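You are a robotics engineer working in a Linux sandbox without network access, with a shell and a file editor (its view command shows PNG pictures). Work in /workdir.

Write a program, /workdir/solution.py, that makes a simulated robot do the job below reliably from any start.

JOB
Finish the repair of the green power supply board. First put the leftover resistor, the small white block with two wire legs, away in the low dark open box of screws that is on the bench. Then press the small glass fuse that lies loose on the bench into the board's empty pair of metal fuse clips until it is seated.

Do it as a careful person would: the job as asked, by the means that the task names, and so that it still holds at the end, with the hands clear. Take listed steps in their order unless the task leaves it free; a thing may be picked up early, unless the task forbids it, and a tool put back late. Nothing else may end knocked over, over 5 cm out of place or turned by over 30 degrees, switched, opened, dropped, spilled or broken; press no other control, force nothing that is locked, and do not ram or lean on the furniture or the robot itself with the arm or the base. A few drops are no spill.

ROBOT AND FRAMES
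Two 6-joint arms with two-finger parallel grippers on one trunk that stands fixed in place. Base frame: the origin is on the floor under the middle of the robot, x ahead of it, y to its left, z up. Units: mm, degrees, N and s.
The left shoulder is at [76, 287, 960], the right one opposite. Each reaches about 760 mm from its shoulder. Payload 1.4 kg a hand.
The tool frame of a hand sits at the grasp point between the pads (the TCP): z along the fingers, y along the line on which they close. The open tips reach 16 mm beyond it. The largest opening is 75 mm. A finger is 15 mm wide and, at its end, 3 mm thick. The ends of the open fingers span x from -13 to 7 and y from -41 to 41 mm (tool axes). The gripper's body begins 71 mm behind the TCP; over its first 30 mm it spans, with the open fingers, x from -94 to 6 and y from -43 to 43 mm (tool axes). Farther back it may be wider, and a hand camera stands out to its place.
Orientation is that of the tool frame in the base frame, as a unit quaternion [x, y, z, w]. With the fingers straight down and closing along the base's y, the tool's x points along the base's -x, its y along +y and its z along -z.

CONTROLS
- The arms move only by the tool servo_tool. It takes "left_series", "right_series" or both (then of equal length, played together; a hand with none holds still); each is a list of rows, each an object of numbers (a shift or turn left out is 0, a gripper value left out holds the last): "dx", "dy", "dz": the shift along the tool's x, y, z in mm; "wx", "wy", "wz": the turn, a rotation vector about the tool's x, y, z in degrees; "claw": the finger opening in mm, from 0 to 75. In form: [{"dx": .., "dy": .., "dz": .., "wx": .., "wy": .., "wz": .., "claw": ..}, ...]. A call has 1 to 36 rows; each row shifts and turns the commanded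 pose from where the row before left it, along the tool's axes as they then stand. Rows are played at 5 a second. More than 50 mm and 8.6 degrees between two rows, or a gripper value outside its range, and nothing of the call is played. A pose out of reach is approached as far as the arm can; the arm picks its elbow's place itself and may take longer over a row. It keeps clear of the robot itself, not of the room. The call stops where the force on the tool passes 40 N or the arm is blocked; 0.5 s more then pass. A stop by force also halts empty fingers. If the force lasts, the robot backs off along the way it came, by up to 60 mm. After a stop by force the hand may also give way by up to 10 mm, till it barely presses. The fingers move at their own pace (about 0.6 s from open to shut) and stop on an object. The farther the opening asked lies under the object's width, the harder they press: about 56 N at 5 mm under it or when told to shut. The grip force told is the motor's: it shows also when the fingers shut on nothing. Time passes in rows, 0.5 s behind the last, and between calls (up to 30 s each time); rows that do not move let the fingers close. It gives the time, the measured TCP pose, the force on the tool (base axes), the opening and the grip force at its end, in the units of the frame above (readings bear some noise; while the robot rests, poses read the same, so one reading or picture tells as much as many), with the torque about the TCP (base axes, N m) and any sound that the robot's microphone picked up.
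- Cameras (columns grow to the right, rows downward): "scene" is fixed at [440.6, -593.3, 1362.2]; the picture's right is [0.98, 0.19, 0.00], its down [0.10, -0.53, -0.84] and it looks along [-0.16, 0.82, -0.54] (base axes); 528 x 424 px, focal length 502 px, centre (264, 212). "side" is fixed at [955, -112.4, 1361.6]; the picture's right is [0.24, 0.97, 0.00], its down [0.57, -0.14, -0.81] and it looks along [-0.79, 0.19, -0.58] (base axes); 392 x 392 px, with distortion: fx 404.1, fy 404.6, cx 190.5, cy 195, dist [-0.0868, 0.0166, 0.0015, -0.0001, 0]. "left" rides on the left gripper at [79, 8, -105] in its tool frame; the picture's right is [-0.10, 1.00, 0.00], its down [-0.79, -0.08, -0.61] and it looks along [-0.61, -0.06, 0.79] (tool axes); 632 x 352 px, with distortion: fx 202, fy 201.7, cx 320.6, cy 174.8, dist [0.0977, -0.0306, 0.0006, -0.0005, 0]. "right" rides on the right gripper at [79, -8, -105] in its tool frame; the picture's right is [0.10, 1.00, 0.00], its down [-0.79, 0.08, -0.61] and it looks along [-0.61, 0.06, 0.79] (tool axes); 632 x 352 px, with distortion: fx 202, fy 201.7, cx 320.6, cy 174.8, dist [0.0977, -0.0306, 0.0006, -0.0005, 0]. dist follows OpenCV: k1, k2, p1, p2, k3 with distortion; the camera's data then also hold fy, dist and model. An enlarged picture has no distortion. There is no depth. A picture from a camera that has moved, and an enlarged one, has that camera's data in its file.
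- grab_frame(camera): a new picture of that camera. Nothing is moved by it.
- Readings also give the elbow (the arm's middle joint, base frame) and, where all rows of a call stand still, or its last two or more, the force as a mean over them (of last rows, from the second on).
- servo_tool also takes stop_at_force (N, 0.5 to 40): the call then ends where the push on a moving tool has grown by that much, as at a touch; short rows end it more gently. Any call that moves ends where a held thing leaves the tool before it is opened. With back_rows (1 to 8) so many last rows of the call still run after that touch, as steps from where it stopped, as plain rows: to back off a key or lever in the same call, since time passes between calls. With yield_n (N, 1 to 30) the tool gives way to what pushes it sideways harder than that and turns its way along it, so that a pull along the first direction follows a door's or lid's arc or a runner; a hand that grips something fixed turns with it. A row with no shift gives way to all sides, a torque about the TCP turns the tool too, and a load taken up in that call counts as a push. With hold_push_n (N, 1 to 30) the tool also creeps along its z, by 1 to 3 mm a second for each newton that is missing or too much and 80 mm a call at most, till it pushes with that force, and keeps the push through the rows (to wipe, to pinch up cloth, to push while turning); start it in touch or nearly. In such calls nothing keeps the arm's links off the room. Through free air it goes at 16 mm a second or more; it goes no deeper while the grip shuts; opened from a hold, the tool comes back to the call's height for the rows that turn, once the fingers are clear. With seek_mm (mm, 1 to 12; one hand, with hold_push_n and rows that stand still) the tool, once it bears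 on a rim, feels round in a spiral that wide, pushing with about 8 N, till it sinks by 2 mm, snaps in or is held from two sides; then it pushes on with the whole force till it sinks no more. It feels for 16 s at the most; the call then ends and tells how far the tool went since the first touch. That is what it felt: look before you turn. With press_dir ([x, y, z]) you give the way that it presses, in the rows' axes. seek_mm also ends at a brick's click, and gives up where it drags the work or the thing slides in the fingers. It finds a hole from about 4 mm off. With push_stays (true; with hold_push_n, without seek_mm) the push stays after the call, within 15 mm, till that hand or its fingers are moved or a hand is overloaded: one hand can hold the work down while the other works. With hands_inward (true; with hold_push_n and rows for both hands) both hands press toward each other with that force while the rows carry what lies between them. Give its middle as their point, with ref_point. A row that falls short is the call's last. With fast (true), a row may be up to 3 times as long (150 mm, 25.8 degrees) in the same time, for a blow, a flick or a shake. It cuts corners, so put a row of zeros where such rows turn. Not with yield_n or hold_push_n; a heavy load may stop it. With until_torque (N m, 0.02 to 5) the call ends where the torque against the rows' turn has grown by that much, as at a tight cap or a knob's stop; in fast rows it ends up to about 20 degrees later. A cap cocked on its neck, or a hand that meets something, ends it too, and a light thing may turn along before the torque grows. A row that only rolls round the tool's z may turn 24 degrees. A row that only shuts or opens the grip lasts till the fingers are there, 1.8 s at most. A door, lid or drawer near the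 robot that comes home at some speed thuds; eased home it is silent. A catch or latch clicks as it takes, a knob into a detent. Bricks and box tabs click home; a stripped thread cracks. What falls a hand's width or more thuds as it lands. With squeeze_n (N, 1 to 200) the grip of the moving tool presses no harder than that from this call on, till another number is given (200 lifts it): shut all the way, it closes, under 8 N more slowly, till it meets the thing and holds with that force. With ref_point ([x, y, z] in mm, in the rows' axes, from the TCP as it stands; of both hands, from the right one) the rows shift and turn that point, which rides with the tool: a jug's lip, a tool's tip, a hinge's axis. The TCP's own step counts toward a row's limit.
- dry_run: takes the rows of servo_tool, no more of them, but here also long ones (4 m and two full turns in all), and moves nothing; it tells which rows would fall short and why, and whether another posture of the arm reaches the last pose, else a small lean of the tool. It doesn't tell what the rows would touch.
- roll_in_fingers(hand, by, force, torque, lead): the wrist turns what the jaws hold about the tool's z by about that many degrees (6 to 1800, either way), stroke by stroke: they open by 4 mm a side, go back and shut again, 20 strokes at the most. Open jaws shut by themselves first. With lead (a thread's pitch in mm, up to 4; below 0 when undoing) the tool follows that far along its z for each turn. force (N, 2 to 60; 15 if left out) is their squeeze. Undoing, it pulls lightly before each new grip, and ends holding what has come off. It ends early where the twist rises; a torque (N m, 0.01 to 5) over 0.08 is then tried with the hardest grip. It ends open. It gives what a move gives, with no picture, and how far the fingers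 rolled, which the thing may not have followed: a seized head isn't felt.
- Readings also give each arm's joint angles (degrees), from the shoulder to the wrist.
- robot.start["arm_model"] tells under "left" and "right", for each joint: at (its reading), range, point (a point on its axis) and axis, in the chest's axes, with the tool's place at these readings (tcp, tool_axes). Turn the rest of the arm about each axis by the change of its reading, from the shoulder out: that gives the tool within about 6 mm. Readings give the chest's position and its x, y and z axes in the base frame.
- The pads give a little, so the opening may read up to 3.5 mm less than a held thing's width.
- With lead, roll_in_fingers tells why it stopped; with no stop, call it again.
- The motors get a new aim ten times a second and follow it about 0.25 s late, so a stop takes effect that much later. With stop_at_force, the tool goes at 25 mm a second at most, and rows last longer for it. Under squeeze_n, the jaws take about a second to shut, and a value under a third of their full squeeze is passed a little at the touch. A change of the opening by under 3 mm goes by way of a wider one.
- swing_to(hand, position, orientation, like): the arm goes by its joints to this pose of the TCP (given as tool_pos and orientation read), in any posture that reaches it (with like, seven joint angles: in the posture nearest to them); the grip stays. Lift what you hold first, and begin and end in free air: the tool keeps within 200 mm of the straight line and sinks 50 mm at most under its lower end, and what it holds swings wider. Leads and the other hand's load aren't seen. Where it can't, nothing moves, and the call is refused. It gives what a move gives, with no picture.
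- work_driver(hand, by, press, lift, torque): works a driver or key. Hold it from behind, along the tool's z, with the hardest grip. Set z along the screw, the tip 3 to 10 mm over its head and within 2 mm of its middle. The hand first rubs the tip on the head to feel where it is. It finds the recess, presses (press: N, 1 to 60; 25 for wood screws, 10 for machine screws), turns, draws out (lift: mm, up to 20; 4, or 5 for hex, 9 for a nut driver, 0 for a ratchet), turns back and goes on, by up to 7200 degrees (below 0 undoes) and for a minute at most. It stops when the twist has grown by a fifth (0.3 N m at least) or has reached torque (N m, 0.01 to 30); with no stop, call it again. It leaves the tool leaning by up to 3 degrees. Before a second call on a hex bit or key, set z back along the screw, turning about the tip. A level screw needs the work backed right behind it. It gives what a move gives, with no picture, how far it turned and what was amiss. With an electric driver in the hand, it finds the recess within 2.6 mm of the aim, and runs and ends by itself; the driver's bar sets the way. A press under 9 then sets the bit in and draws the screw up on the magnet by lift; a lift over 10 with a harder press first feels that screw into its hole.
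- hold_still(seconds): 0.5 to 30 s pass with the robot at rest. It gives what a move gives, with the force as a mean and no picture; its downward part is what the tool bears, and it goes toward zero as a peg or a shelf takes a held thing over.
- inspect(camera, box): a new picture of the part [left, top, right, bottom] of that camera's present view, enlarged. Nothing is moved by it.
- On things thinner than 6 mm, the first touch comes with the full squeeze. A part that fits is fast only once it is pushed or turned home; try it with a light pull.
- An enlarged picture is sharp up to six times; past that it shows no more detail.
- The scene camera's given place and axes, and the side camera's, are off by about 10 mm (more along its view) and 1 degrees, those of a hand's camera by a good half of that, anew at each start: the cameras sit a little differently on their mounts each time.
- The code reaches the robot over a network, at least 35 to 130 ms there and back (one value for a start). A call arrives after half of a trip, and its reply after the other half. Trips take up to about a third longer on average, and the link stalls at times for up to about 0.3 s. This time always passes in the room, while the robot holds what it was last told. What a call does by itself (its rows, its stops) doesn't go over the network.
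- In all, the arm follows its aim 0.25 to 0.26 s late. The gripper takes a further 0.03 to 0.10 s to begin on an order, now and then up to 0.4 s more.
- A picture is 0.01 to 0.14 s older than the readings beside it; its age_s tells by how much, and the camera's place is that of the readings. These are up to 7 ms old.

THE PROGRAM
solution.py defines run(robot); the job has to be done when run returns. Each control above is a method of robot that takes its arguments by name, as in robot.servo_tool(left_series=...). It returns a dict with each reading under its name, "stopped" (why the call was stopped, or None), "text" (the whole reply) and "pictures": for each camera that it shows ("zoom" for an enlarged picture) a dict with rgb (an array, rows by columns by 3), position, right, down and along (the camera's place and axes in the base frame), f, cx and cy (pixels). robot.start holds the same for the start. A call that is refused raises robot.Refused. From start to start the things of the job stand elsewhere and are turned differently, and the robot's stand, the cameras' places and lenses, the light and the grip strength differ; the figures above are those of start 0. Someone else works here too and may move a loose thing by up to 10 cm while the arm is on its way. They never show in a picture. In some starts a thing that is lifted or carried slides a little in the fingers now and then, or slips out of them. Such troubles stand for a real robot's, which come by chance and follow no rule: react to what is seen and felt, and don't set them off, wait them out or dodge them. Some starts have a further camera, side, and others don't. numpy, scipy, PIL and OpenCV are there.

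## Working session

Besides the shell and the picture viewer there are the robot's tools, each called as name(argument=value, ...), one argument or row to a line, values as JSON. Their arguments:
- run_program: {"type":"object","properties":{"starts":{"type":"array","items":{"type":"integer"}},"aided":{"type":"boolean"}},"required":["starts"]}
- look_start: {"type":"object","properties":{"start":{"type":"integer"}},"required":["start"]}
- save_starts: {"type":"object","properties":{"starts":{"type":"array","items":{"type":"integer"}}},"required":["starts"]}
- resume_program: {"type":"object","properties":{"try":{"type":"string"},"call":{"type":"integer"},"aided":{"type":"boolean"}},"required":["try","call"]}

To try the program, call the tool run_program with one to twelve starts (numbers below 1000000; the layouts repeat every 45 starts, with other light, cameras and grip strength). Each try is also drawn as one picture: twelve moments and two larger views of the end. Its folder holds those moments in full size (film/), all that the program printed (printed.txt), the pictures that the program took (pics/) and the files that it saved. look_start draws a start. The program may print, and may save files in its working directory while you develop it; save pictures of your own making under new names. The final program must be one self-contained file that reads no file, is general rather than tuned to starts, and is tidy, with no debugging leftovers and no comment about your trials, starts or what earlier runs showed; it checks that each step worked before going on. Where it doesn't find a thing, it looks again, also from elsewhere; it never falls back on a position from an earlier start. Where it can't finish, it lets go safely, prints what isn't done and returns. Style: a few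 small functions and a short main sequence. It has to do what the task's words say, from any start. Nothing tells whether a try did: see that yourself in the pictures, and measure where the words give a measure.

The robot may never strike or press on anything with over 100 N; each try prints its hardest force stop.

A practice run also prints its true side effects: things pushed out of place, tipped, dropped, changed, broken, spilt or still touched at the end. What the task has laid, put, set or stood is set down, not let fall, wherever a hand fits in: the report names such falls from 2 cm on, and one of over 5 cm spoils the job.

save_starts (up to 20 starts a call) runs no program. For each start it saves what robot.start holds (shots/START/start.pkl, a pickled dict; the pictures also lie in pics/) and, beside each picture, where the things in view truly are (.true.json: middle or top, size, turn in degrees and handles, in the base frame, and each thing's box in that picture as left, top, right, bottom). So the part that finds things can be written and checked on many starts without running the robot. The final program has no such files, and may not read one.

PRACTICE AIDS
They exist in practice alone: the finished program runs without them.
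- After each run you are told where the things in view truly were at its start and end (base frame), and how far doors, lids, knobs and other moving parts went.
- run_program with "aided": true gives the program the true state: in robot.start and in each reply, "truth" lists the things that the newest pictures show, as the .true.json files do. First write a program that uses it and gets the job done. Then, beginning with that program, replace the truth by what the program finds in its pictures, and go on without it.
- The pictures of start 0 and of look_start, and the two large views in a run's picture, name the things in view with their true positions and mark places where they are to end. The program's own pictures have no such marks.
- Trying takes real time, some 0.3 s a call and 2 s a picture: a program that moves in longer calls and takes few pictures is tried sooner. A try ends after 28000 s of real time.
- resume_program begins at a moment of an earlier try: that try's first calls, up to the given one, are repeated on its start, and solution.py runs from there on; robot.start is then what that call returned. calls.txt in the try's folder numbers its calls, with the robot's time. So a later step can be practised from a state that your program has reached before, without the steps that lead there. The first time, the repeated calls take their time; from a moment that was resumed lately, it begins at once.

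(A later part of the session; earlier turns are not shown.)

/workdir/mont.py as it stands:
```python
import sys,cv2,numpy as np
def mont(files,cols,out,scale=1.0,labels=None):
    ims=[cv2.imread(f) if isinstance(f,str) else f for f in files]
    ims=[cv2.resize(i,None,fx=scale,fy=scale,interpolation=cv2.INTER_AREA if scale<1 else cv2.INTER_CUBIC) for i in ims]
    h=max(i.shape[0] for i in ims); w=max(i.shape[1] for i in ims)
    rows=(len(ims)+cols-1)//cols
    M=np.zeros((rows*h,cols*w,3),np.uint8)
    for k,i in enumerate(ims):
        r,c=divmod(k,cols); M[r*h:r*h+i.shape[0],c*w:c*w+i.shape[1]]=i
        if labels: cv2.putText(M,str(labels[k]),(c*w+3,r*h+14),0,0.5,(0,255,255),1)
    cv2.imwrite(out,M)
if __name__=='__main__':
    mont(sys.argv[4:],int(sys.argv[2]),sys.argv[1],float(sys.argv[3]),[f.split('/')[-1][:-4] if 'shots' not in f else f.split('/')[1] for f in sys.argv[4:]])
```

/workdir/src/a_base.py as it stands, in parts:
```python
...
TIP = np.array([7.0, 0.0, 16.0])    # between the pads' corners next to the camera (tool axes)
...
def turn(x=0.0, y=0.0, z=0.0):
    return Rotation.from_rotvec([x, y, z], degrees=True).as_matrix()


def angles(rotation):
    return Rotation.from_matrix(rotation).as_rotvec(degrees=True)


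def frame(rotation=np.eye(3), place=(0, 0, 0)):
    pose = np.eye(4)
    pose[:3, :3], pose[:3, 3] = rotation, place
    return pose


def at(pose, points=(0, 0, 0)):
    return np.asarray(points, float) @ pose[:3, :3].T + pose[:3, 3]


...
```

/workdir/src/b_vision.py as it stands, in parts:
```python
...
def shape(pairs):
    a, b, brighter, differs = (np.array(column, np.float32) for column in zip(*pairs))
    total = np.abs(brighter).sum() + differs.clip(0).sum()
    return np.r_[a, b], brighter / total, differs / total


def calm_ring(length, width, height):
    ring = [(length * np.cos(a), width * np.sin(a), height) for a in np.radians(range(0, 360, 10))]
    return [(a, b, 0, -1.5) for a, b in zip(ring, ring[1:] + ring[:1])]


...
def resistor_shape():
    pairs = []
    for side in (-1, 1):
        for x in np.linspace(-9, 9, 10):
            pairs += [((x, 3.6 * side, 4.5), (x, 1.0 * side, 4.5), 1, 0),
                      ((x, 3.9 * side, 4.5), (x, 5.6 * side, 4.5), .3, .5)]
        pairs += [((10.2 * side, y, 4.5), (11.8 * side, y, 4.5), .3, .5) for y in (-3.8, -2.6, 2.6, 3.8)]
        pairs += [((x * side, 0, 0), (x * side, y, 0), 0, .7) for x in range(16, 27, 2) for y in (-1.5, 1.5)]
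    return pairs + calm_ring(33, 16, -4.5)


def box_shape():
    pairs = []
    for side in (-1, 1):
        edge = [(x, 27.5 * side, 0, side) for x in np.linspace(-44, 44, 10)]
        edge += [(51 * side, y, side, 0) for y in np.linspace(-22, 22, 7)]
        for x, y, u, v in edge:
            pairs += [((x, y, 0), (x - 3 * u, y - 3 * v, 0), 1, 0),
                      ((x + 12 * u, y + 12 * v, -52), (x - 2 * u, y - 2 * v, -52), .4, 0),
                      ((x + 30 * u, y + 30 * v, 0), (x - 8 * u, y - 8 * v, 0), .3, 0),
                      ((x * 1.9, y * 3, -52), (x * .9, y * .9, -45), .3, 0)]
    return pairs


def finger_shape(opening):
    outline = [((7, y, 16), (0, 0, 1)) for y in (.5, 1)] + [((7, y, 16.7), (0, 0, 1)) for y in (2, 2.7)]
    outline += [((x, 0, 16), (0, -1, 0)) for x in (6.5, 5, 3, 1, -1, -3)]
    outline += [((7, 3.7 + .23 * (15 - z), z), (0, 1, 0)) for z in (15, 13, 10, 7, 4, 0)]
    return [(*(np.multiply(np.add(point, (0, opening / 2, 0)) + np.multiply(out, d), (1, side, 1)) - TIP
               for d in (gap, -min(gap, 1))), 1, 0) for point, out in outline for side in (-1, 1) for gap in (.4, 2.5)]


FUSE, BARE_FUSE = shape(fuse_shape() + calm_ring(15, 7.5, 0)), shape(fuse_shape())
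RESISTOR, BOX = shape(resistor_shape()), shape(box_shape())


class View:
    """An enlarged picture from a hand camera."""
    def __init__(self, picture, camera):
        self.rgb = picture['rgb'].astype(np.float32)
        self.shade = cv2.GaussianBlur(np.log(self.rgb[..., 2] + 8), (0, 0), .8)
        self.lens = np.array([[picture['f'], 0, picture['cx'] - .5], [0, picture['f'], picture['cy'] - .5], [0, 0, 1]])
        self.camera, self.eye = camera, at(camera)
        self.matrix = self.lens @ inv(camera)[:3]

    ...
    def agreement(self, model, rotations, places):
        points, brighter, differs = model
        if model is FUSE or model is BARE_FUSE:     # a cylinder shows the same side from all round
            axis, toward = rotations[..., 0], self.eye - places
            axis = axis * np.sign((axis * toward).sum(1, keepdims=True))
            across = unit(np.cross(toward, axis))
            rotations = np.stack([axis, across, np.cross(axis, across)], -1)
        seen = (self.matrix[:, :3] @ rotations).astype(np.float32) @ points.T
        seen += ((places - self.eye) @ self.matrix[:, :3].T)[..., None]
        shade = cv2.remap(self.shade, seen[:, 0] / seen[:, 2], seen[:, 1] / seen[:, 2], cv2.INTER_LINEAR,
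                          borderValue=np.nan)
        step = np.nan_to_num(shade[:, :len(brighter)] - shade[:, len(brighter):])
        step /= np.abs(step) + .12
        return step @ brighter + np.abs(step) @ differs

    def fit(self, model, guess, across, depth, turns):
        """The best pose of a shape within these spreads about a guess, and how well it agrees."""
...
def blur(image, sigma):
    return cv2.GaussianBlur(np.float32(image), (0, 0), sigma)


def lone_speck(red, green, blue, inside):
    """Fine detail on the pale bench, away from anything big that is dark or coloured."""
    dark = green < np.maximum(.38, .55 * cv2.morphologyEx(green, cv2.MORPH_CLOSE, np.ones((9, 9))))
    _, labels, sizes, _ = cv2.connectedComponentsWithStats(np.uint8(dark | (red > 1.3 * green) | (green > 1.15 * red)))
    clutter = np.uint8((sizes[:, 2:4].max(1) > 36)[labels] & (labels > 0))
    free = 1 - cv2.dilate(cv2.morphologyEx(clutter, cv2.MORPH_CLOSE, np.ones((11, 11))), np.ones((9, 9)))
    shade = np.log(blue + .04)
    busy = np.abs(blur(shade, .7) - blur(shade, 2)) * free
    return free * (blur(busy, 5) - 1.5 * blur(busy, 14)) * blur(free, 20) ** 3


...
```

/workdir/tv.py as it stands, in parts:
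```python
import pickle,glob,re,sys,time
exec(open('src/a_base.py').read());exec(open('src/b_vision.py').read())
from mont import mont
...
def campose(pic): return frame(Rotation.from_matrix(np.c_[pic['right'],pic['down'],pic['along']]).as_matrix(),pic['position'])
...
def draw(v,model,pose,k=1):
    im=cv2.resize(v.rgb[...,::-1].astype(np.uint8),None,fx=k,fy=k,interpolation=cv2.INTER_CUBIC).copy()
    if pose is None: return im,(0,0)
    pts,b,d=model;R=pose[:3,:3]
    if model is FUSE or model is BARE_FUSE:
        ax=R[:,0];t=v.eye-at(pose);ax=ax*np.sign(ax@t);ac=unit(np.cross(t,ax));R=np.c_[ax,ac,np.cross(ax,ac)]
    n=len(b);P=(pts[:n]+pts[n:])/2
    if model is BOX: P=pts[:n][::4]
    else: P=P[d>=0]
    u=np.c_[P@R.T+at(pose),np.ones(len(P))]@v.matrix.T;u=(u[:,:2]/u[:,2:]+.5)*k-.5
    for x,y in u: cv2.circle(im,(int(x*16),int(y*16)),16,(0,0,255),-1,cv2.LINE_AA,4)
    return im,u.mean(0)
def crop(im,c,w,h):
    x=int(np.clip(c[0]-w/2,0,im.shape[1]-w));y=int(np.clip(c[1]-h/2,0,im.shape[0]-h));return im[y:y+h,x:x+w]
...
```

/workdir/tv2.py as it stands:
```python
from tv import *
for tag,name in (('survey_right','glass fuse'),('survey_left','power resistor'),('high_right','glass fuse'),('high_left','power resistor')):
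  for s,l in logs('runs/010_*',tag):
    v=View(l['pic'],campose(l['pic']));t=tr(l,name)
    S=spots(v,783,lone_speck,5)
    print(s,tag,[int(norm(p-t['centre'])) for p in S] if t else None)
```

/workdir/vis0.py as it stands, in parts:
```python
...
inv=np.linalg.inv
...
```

View /workdir/v/a.png

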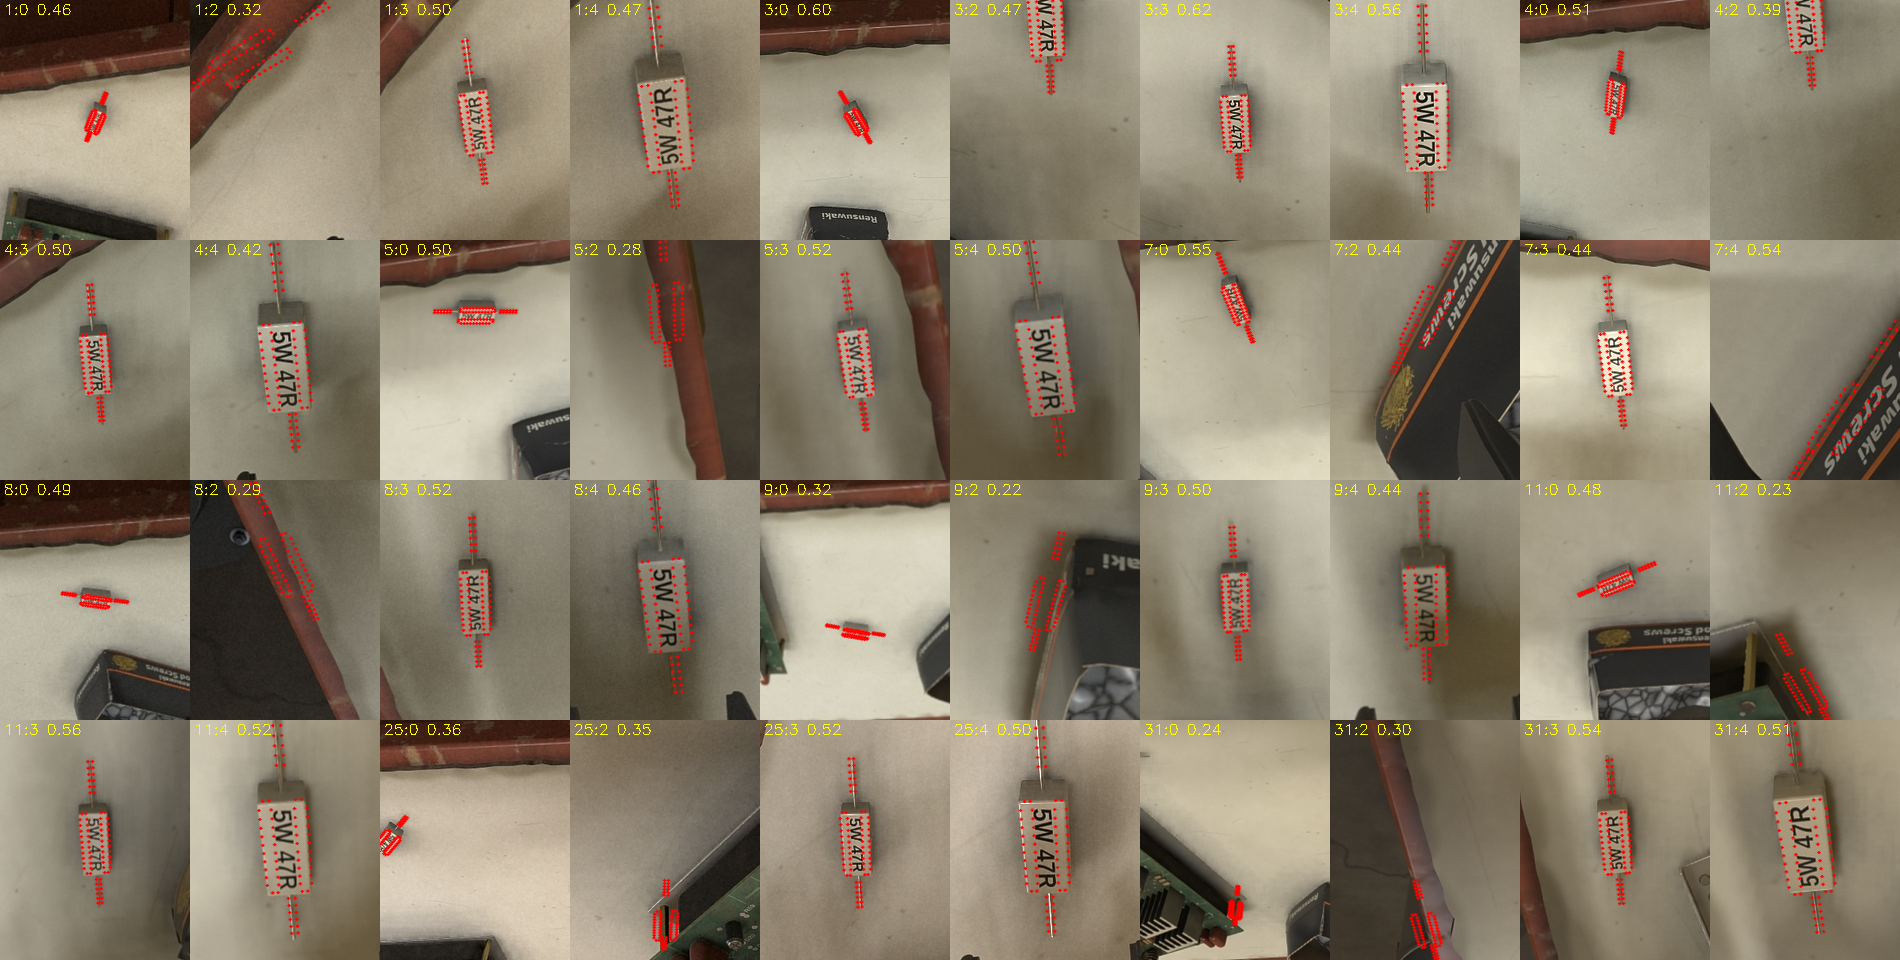

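```bash
cd /workdir; python - <<'E'
s=open('src/b_vision.py').read()
s=s.replace('''        self.lens =''','''        black = self.rgb[..., 1] < .45 * cv2.morphologyEx(self.rgb[..., 1], cv2.MORPH_CLOSE, np.ones((31, 31)))
        self.unblack = np.where(cv2.dilate(np.uint8(black), np.ones((5, 5))), np.float32('nan'), self.shade)
        self.lens =''')
s=s.replace('''        points, brighter, differs = model
        if model is FUSE or model is BARE_FUSE:     # a cylinder shows the same side from all round
            axis, toward = rotations[..., 0], self.eye - places
''','''        (points, brighter, differs), image = model, self.shade
        if model is FUSE or model is BARE_FUSE:     # a cylinder shows the same side from all round
            axis, toward, image = rotations[..., 0], self.eye - places, self.unblack
''').replace('cv2.remap(self.shade,','cv2.remap(image,')
s=s.replace('''    return pairs + calm_ring(33, 16, -4.5)''','''    pairs += [((x, 3.8, 4.5), (x, -3.8, 4.5), 0, -2) for x in range(-9, 10, 2)]
    pairs += [((x * end, 2.5, 0), (x * end, -2.5, 0), 0, -2) for x in range(18, 31, 3) for end in (-1, 1)]
    return pairs + calm_ring(33, 16, -4.5)''')
s=s.replace("np.ones((11, 11))), np.ones((9, 9)))","np.ones((11, 11))), np.ones((5, 5)))").replace("blur(free, 20) ** 3","blur(free, 20) ** 4")
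open('src/b_vision.py','w').write(s)
E
python tv2.py | head -10; python tv.py f '(5|h|w)_right' | awk '{printf "%s %s; ",$1,$3}'; cp v/a.png v/b.png; echo; python tv.py r '_left' |  awk '{printf "%s %s; ",$1,$3}'; echo;  python tv.py b '^box|survey_left' | cut -c1-70
```

```text
1:1 survey_right [31, 226, 95, 123, 250]
3:1 survey_right [303, 257, 192, 11, 164]
4:1 survey_right [164, 17, 16, 274, 124]
5:1 survey_right [14, 23, 286, 350, 99]
7:1 survey_right [11, 8, 280, 333, 92]
8:1 survey_right [39, 50, 83, 229, 37]
9:1 survey_right [195, 13, 263, 165, 117]
11:1 survey_right [18, 21, 100, 135, 208]
25:1 survey_right [242, 28, 16, 276, 288]
31:1 survey_right [205, 12, 5, 33, 172]
1:6 0.18; 1:7 0.50; 1:8 0.43; 3:6 0.15; 3:7 0.45; 3:8 0.43; 4:6 0.19; 4:7 0.45; 4:8 0.37; 5:6 0.03; 5:7 0.43; 5:8 0.37; 7:6 0.17; 7:7 0.41; 7:8 0.39; 8:6 0.22; 8:7 0.43; 8:8 0.42; 9:6 0.14; 9:7 0.56; 9:8 0.34; 11:6 0.16; 11:7 0.53; 11:8 0.37; 25:6 0.16; 25:7 0.45; 25:8 0.44; 31:6 0.11; 31:7 0.42; 31:8 0.30; 
1:0 0.35; 1:2 0.06; 1:3 0.38; 1:4 0.30; 3:0 0.50; 3:2 0.38; 3:3 0.50; 3:4 0.38; 4:0 0.37; 4:2 0.31; 4:3 0.36; 4:4 0.20; 5:0 0.32; 5:2 -0.01; 5:3 0.41; 5:4 0.42; 7:0 0.37; 7:2 -0.00; 7:3 0.33; 7:4 0.33; 8:0 0.33; 8:2 0.05; 8:3 0.36; 8:4 0.31; 9:0 0.18; 9:2 0.08; 9:3 0.36; 9:4 0.17; 11:0 0.38; 11:2 0.15; 11:3 0.40; 11:4 0.24; 25:0 0.32; 25:2 0.02; 25:3 0.38; 25:4 0.33; 31:0 -0.01; 31:2 0.10; 31:3 0.31; 31:4 0.43; 
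1:0 survey_left 0.64 (array([-5.1, 19.8,  9.6]), 2) 0.6s
1:5 box 0.66 (array([ 2.9, -2.9, 34. ]), 3) 0.7s
3:0 survey_left 0.46 (array([-135.4, -218.1,   28.1]), 63) 0.7s
3:5 box 0.64 (array([-2.9,  3.1, 42.1]), -3) 0.3s
4:0 survey_left 0.65 (array([ 8.1,  2. , 53.2]), -2) 0.7s
4:5 box 0.67 (array([11.8,  2.5, 42.8]), 0) 0.5s
5:0 survey_left 0.60 (array([-25.7, -22.9,  30.6]), 1) 0.6s
5:5 box 0.66 (array([-2. , -3.3, 34.2]), 0) 0.4s
7:0 survey_left 0.68 (array([24.4, -9.2, 20.3]), -2) 0.6s
7:5 box 0.67 (array([-6.4,  4.6, 33.1]), -1) 0.4s
8:0 survey_left 0.50 (array([ -4.7, -15.6,  32. ]), -7) 0.6s
8:5 box 0.69 (array([ 2.7, -6.6, 33.2]), -1) 0.4s
9:0 survey_left 0.58 (array([-14.9,   4.9,  30.8]), -6) 0.6s
9:5 box 0.64 (array([-12.8,  -4.5,  31.2]), -1) 0.4s
11:0 survey_left 0.74 (array([ -2. , -18.5,  29.3]), 0) 0.6s
11:5 box 0.62 (array([ 0.3, -2.5, 19.6]), -1) 0.6s
25:0 survey_left 0.65 (array([ 6.2,  0.9, 29.7]), -1) 0.5s
25:5 box 0.69 (array([-1.4, -6.9, 30.3]), -2) 0.4s
31:0 survey_left 0.43 (array([ -68.1, -119.4,    1.2]), -19) 0.6s
31:5 box 0.47 (array([46.9, 21.2, 21.4]), 57) 0.2s
```

View /workdir/v/a.png

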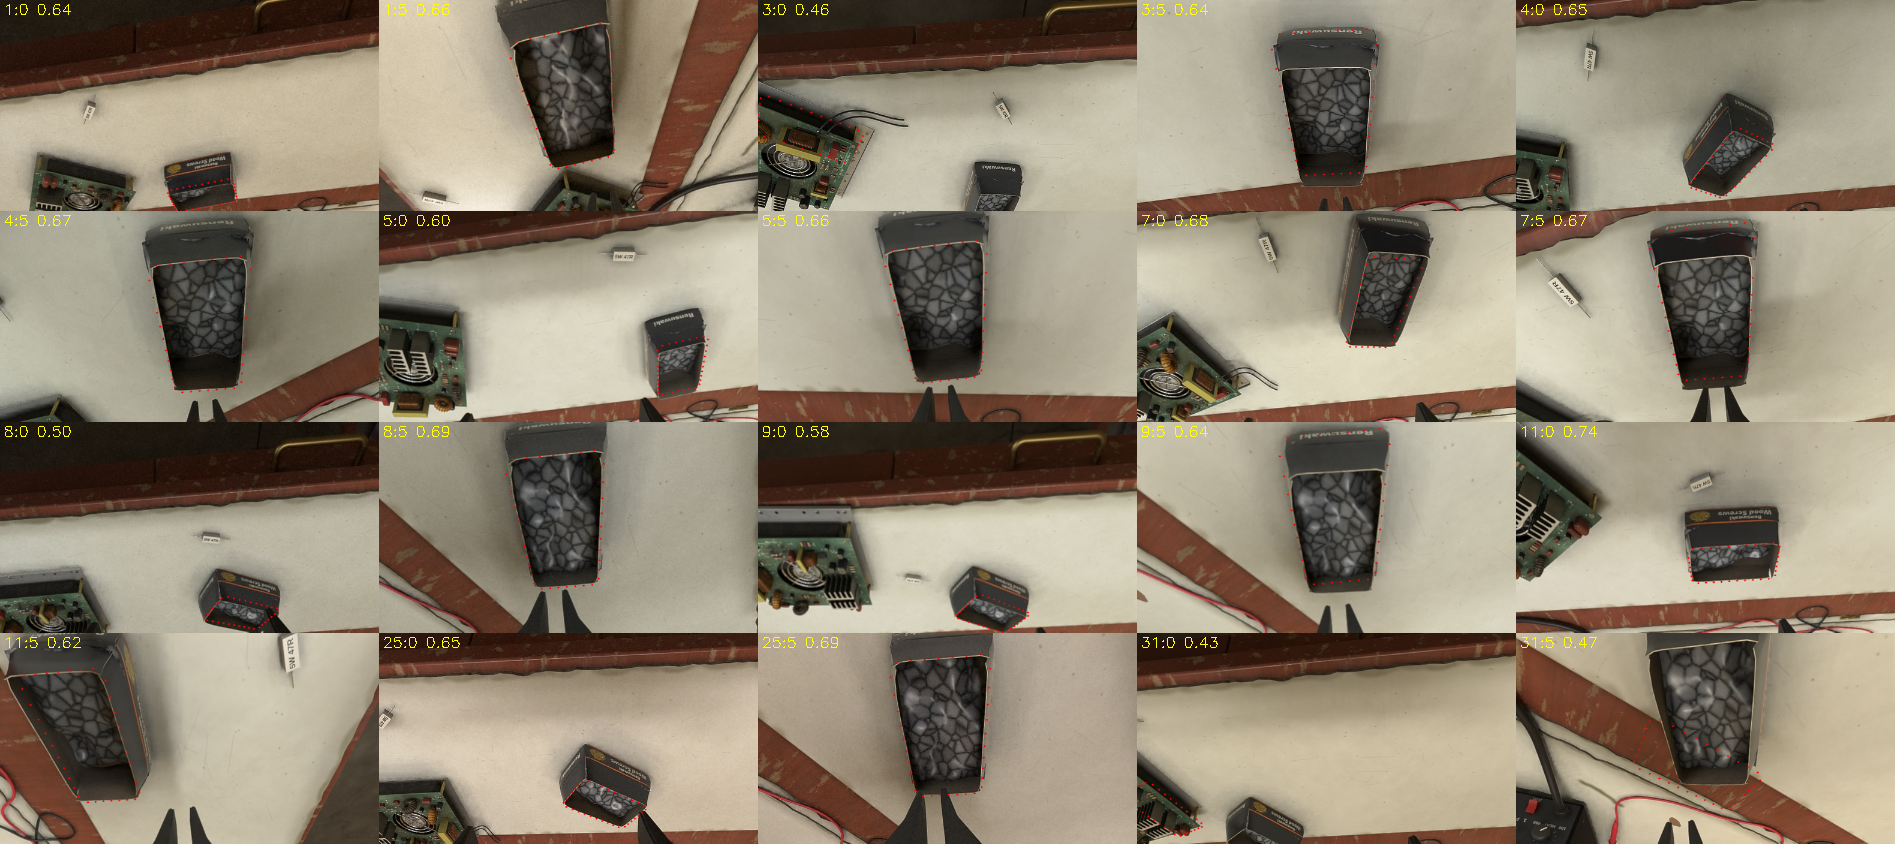

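```bash
cd /workdir; python - <<'E'
s=open('src/b_vision.py').read()
a=s.index('def box_shape');b=s.index('def finger_shape')
s=s[:a]+'''def box_shape():
    """The thin pale rim round the dark opening, and the dark walls on the bench."""
    pairs = []
    for side in (-1, 1):
        rim = [(x, 28 * side, 0, side) for x in np.linspace(-42, 42, 9)]
        rim += [(51.5 * side, y, side, 0) for y in np.linspace(-22, 22, 9)]
        for x, y, u, v in rim:
            pairs += [((x + a * u, y + a * v, z), (x + b * u, y + b * v, z), weight, 0) for a, b, z, weight in (
                (0, -2.5, 0, 1), (1.2, -1.5, 0, .6), (25, -8, 0, .3), (10, -3, -52, .3), (35, -8, -48, .3))]
    return pairs


'''+s[b:]
s=s.replace('''        self.shade = cv2.GaussianBlur(np.log(self.rgb[..., 2] + 8), (0, 0), .8)
        black = self.rgb[..., 1] < .45 * cv2.morphologyEx(self.rgb[..., 1], cv2.MORPH_CLOSE, np.ones((31, 31)))
        self.unblack = np.where(cv2.dilate(np.uint8(black), np.ones((5, 5))), np.float32('nan'), self.shade)
''','''        self.red, green, self.blue = (np.log(blur(channel, .8) + 8) for channel in cv2.split(self.rgb))
        black = green < cv2.morphologyEx(green, cv2.MORPH_CLOSE, np.ones((31, 31))) - .85
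        self.blue[cv2.dilate(np.uint8(black), np.ones((7, 7))) > 0] = np.nan
''')
s=s.replace('model, self.shade','model, self.red').replace('self.unblack','self.blue')
s=s.replace('np.abs(step) @ differs','step ** 2 @ differs')
open('src/b_vision.py','w').write(s)
E
sed -i 's/P=pts\[:n\]\[::4\]/P=pts[:n][::5]/' tv.py
python tv.py f '(5|h|w)_right' | awk '{printf "%s %s; ",$1,$3}'; cp v/a.png v/b.png; echo; python tv.py r '_left' |  awk '{printf "%s %s; ",$1,$3}'; echo;  python tv.py b '^box|survey_left' | cut -c1-70
```

```text
1:6 0.18; 1:7 0.55; 1:8 0.44; 3:6 0.21; 3:7 0.47; 3:8 0.45; 4:6 0.23; 4:7 0.52; 4:8 0.43; 5:6 0.06; 5:7 0.57; 5:8 0.44; 7:6 0.22; 7:7 0.55; 7:8 0.42; 8:6 0.27; 8:7 0.44; 8:8 0.49; 9:6 0.16; 9:7 0.55; 9:8 0.38; 11:6 0.23; 11:7 0.52; 11:8 0.41; 25:6 0.17; 25:7 0.56; 25:8 0.49; 31:6 0.29; 31:7 0.54; 31:8 0.42; 
1:0 0.40; 1:2 0.10; 1:3 0.46; 1:4 0.41; 3:0 0.52; 3:2 0.40; 3:3 0.54; 3:4 0.48; 4:0 0.47; 4:2 0.32; 4:3 0.46; 4:4 0.40; 5:0 0.43; 5:2 0.13; 5:3 0.49; 5:4 0.48; 7:0 0.44; 7:2 0.02; 7:3 0.43; 7:4 0.44; 8:0 0.36; 8:2 0.07; 8:3 0.49; 8:4 0.45; 9:0 0.21; 9:2 0.16; 9:3 0.44; 9:4 0.36; 11:0 0.41; 11:2 0.13; 11:3 0.47; 11:4 0.43; 25:0 0.33; 25:2 0.08; 25:3 0.47; 25:4 0.48; 31:0 0.03; 31:2 0.17; 31:3 0.45; 31:4 0.48; 
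1:0 survey_left 0.63 (array([-0.2, 18.5,  5. ]), 7) 0.7s
1:5 box 0.66 (array([ 3.4, -6.2, 28.8]), 3) 0.6s
3:0 survey_left 0.45 (array([-132. , -220.2,   24.4]), 63) 0.6s
3:5 box 0.69 (array([18.7, -2.1, 34.5]), -4) 0.3s
4:0 survey_left 0.61 (array([21.7,  3.9, 40.4]), -3) 0.6s
4:5 box 0.69 (array([16.9, -1.5, 31.8]), -1) 0.5s
5:0 survey_left 0.60 (array([ -3.2, -15.4,  14.8]), -1) 0.7s
5:5 box 0.69 (array([ 1.7, -3.2, 27.7]), 0) 0.5s
7:0 survey_left 0.66 (array([17.8, -6.6, 26.7]), 0) 0.7s
7:5 box 0.66 (array([-3.8,  3.9, 28.2]), 0) 0.5s
8:0 survey_left 0.54 (array([ -6.3, -27.6,  23. ]), 89) 0.7s
8:5 box 0.70 (array([ 5.3, -3.3, 25.2]), -2) 0.5s
9:0 survey_left 0.58 (array([-12.6,   3.9,  29.8]), -6) 0.7s
9:5 box 0.64 (array([-10.4,  -1.5,  24.5]), -1) 0.5s
11:0 survey_left 0.70 (array([  2.7, -16.9,  24.9]), -3) 0.6s
11:5 box 0.68 (array([-0.8, -6. , 28.6]), -3) 0.7s
25:0 survey_left 0.55 (array([-18.4,   2.5,  45.6]), -7) 0.6s
25:5 box 0.67 (array([ 0.1, -4.3, 24.5]), -2) 0.4s
31:0 survey_left 0.44 (array([ -54.6, -110.9,   -1.7]), -76) 0.6s
31:5 box 0.60 (array([ 1.1,  3.7, 29.7]), 1) 0.3s
```

View /workdir/v/a.png

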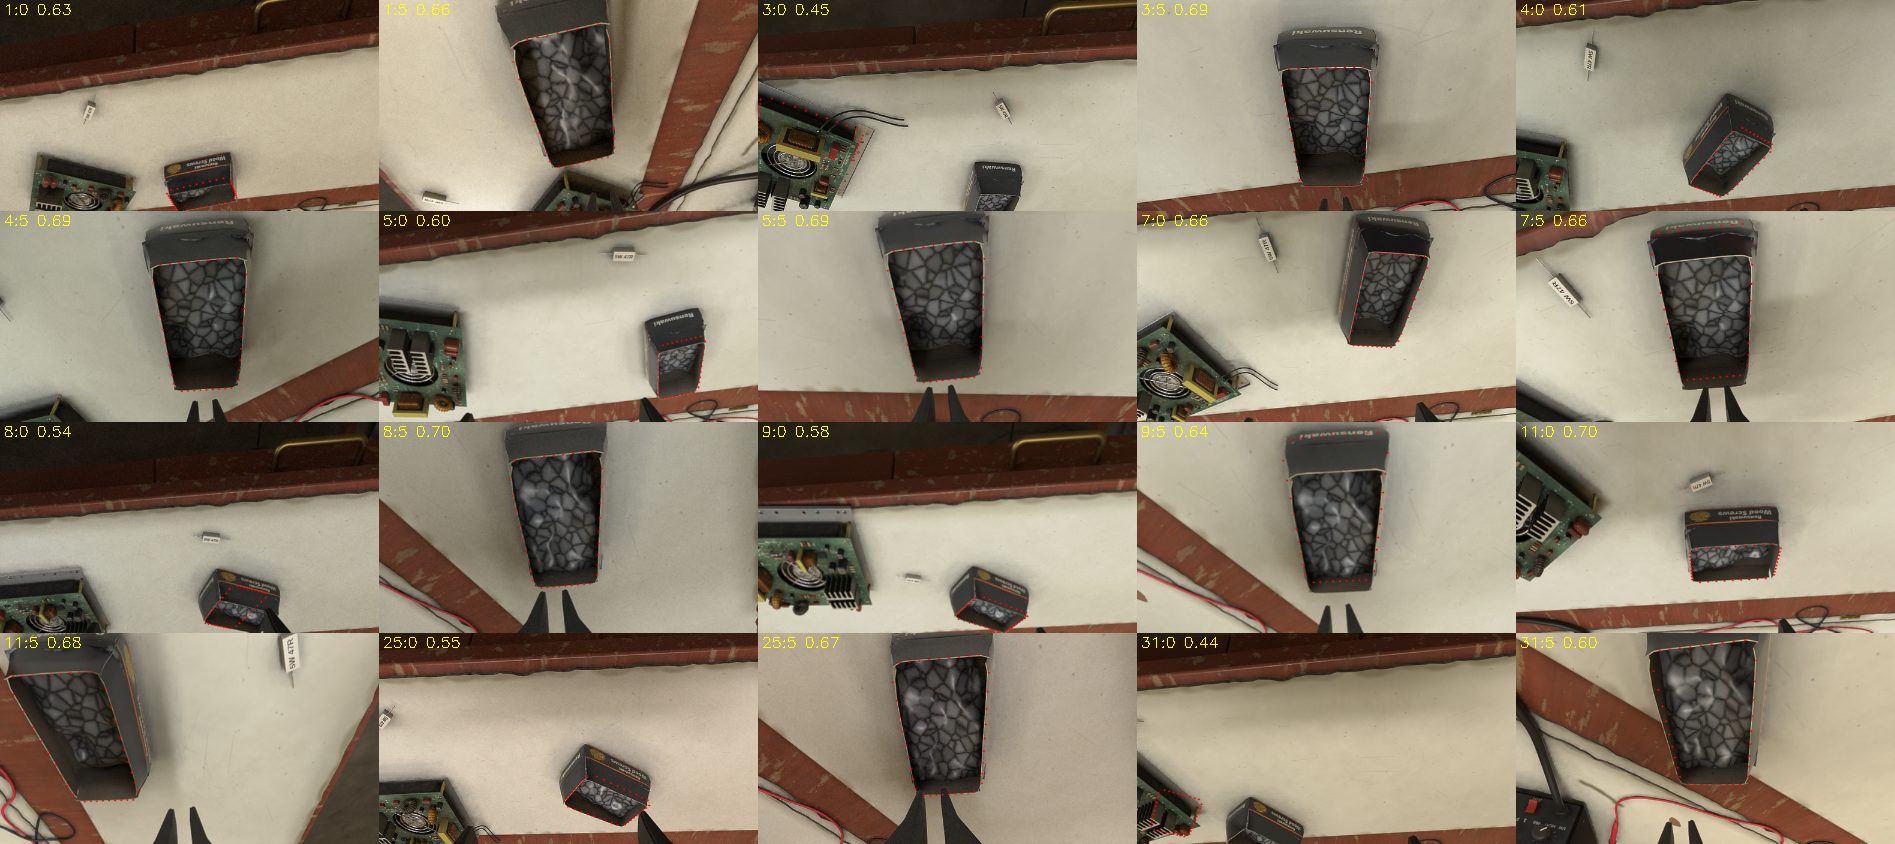

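```bash
cd /workdir; cat > tv3.py <<'E'
from tv import *
np.set_printoptions(precision=2)
ims=[]
for s in (1,5,9,25,7,31):
  L=pickle.load(open(f'runs/010_start{s}/log.pkl','rb'))
  M=inv(frame(L[6]['R'],L[6]['p']))@campose(L[6]['pic'])
  for i in (6,8):
    l=L[i];v=View(l['pic'],M);m=shape(finger_shape(l['w']))
    for rep in range(2):
        p,sc=v.fit(m,frame(place=TIP),14,16,(0,0,2))
        p,sc=v.fit(m,p,1,2,(0,0,1))
        print(s,l['w'],at(p)-TIP,angles(p[:3,:3]),'%.2f'%sc)
    n=len(m[1]);P=((m[0][:n]+m[0][n:])/2)[::2]
    im=cv2.resize(v.rgb[...,::-1].astype(np.uint8),None,fx=4,fy=4,interpolation=cv2.INTER_CUBIC)
    u=np.c_[at(p,P),np.ones(len(P))]@v.matrix.T;u=(u[:,:2]/u[:,2:]+.5)*4-.5
    for x,y in u: cv2.circle(im,(int(x*16),int(y*16)),24,(0,0,255),-1,cv2.LINE_AA,4)
    if s in (1,9,25): ims+=[crop(im,u[k::2].mean(0)+(0,40),280,320) for k in (0,1)]
mont(ims,4,'v/a.png')
E
python tv3.py
```

```text
1 75.0 [-1.6  -3.58 12.57] [0.  0.  0.2] 0.84
1 75.0 [-1.58 -3.58 12.58] [0.   0.   0.19] 0.84
1 26.0 [-2.96 -3.48 15.11] [0.   0.   0.42] 0.81
1 26.0 [-3.03 -3.47 15.21] [0.   0.   0.41] 0.81
5 75.0 [-2.1  -3.12 -3.77] [0.   0.   0.24] 0.83
5 75.0 [-2.08 -3.12 -3.79] [0.   0.   0.25] 0.83
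5 26.5 [-3.6  -2.99 -1.38] [0.   0.   0.29] 0.81
5 26.5 [-3.6  -3.   -1.41] [0.   0.   0.28] 0.81
9 75.0 [-3.51  2.81  0.33] [0.   0.   0.24] 0.86
9 75.0 [-3.52  2.8   0.31] [0.   0.   0.24] 0.86
9 26.0 [-5.05  3.02  2.97] [0.   0.   0.58] 0.84
9 26.0 [-5.09  3.04  3.03] [0.   0.   0.66] 0.84
25 75.1 [ 1.28  7.2  -1.02] [ 0.    0.   -0.47] 0.79
25 75.1 [ 1.27  7.2  -1.04] [ 0.    0.   -0.47] 0.79
25 26.4 [0.25 7.4  0.86] [ 0.    0.   -0.13] 0.79
25 26.4 [0.41 7.39 0.6 ] [ 0.    0.   -0.19] 0.79
7 75.0 [-10.96   6.86  15.97] [0.   0.   2.19] 0.63
7 75.0 [-5.91  4.09  8.45] [0.   0.   2.88] 0.66
7 26.0 [-5.79  1.63  4.78] [ 0.   0.  -0.1] 0.83
7 26.0 [-5.78  1.64  4.76] [ 0.    0.   -0.11] 0.83
31 75.0 [ -0.21   1.39 -12.95] [ 0.    0.   -1.52] 0.64
31 75.0 [  1.72   1.73 -12.57] [0.   0.   1.61] 0.64
31 26.2 [ -0.86   1.87 -10.73] [ 0.    0.   -0.42] 0.79
31 26.2 [ -0.88   1.87 -10.69] [ 0.    0.   -0.46] 0.79
```

View /workdir/v/a.png

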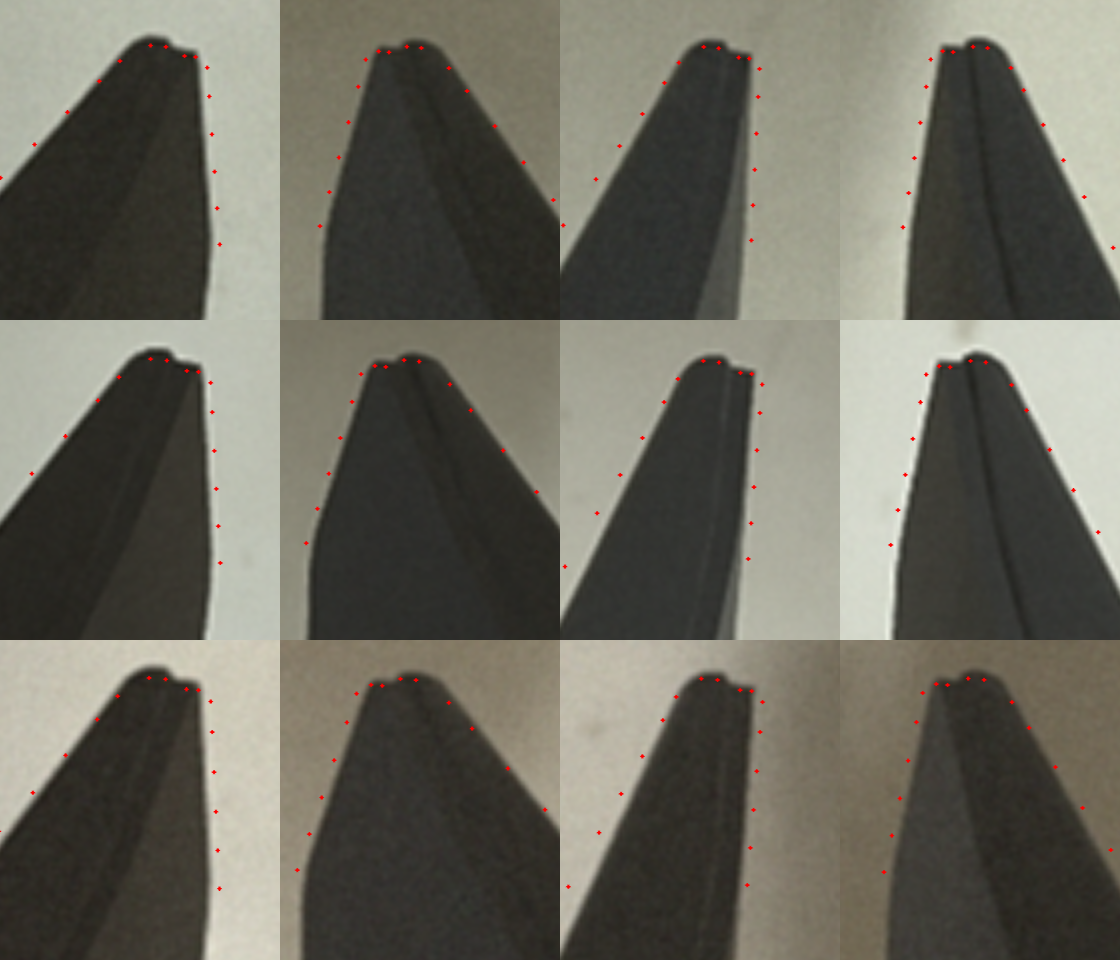

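```bash
cd /workdir; python - <<'E'
s=open('src/b_vision.py').read()
a=s.index('def finger_shape');b=s.index('FUSE, BARE_FUSE =')
s=s[:a]+'''def finger_shape(opening):
    """The outline of both dark fingertips against the bench, about TIP."""
    outline = [((0, y, z), UP) for y, z in ((.5, -1), (1.1, -1), (2.2, .1), (2.8, .1))]
    outline += [((x, .2, -1), (0, -1, 0)) for x in (-.5, -2, -4, -6, -8, -10)]
    outline += [((0, 3.7 - .19 * z, z), (0, 1, 0)) for z in (-2, -4, -7, -10, -13, -17)]
    return [((point + np.multiply(out, gap) + (0, opening / 2, 0)) * (1, side, 1),
             (point - np.multiply(out, min(gap, 1)) + (0, opening / 2, 0)) * (1, side, 1), 1, 0)
            for point, out in outline for side in (-1, 1) for gap in (.25, 2.5)]


'''+s[b:]
open('src/b_vision.py','w').write(s)
E
sed -i 's/for rep in range(2)/for rep in range(1)/' tv3.py; python tv3.py
```

```text
1 75.0 [-1.73 -3.55 13.72] [0.  0.  0.2] 0.84
1 26.0 [-3.66 -3.41 17.27] [0.  0.  0.3] 0.80
5 75.0 [-2.3  -3.1  -2.55] [0.   0.   0.23] 0.83
5 26.5 [-4.29 -2.9   0.62] [0.   0.   0.34] 0.81
9 75.0 [-3.66  2.83  1.53] [0.   0.   0.27] 0.85
9 26.0 [-5.7   3.16  4.86] [0.   0.   0.53] 0.82
25 75.1 [ 1.26  7.24 -0.09] [ 0.    0.   -0.41] 0.79
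25 26.4 [-0.27  7.54  2.62] [ 0.    0.   -0.21] 0.77
7 75.0 [-5.97  3.99  9.41] [0.   0.   2.88] 0.62
7 26.0 [-6.51  1.75  6.77] [ 0.    0.   -0.25] 0.81
31 75.0 [  0.85   2.11 -10.34] [0.   0.   1.62] 0.64
31 26.2 [-1.62  1.99 -8.69] [ 0.    0.   -0.46] 0.77
```

```bash
cd /workdir; cat > tv4.py <<'E'
from tv import *
np.set_printoptions(precision=2)
cal={1:(-0.78,-3.66,11.46,.3),5:(-1.15,-3.16,-4.99,.31),9:(-2.39,2.67,-1.05,.36),25:(2.02,7.11,-1.96,-.27)}
for s,c in cal.items():
  L=pickle.load(open(f'runs/010_start{s}/log.pkl','rb'))
  M=inv(frame(L[6]['R'],L[6]['p']))@campose(L[6]['pic'])
  for i in (6,8):
    l=L[i];v=View(l['pic'],M);T=frame(turn(z=c[3]))@frame(place=TIP+c[:3])
    def edge(p,n):
        r=[]
        for side in (-1,1):
            t=np.linspace(-1.5,1.5,61);P=(np.array(p)+[0,l['w']/2,0]+t[:,None]*n)*(1,side,1)
            u=np.c_[at(T,P),np.ones(len(P))]@v.matrix.T;u=(u[:,:2]/u[:,2:]).astype(np.float32)
            g=cv2.remap(v.red,u[None,:,0],u[None,:,1],cv2.INTER_LINEAR)[0]
            r.append(t[np.argmax(g>(g[:5].mean()+g[-5:].mean())/2)])
        return np.mean(r)
    print(s,l['w'],'top',np.array([edge((0,y,0),np.array([0,0,1])) for y in (.6,1.1,2.2,2.8)]),'in',np.array([-edge((x,0,0),np.array([0,-1,0])) for x in (-1,-3,-6,-9)]),'out',np.array([edge((0,3.5-.17*z,z),np.array([0,1,0]))+3.5-.17*z for z in (-1,-3,-6,-10,-15)]))
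E
python tv4.py
```

```text
1 75.0 top [0.08 0.2  0.95 0.62] in [0.1  0.07 0.05 0.05] out [3.34 3.71 4.22 4.9  5.78]
1 26.0 top [0.13 0.35 0.93 0.3 ] in [0.05 0.1  0.12 0.12] out [3.15 3.49 4.02 4.72 5.6 ]
5 75.0 top [0.03 0.23 0.85 0.43] in [-0.08 -0.1  -0.1  -0.08] out [3.19 3.58 4.12 4.83 5.15]
5 26.5 top [0.05 0.33 0.85 0.1 ] in [-0.    0.02  0.07  0.07] out [3.15 3.46 4.02 4.72 5.58]
9 75.0 top [0.08 0.28 0.88 0.38] in [-0.1  -0.08 -0.1  -0.1 ] out [3.19 3.56 4.1  4.8  5.68]
9 26.0 top [0.1  0.43 0.8  0.08] in [-0.05 -0.03 -0.03 -0.  ] out [3.09 3.43 3.97 4.7  5.55]
25 75.1 top [0.08 0.15 0.9  0.68] in [0.12 0.12 0.1  0.1 ] out [3.45 3.81 4.29 4.98 5.12]
25 26.4 top [0.13 0.28 0.9  0.43] in [0.12 0.1  0.05 0.05] out [3.22 3.58 4.12 4.83 5.68]
```

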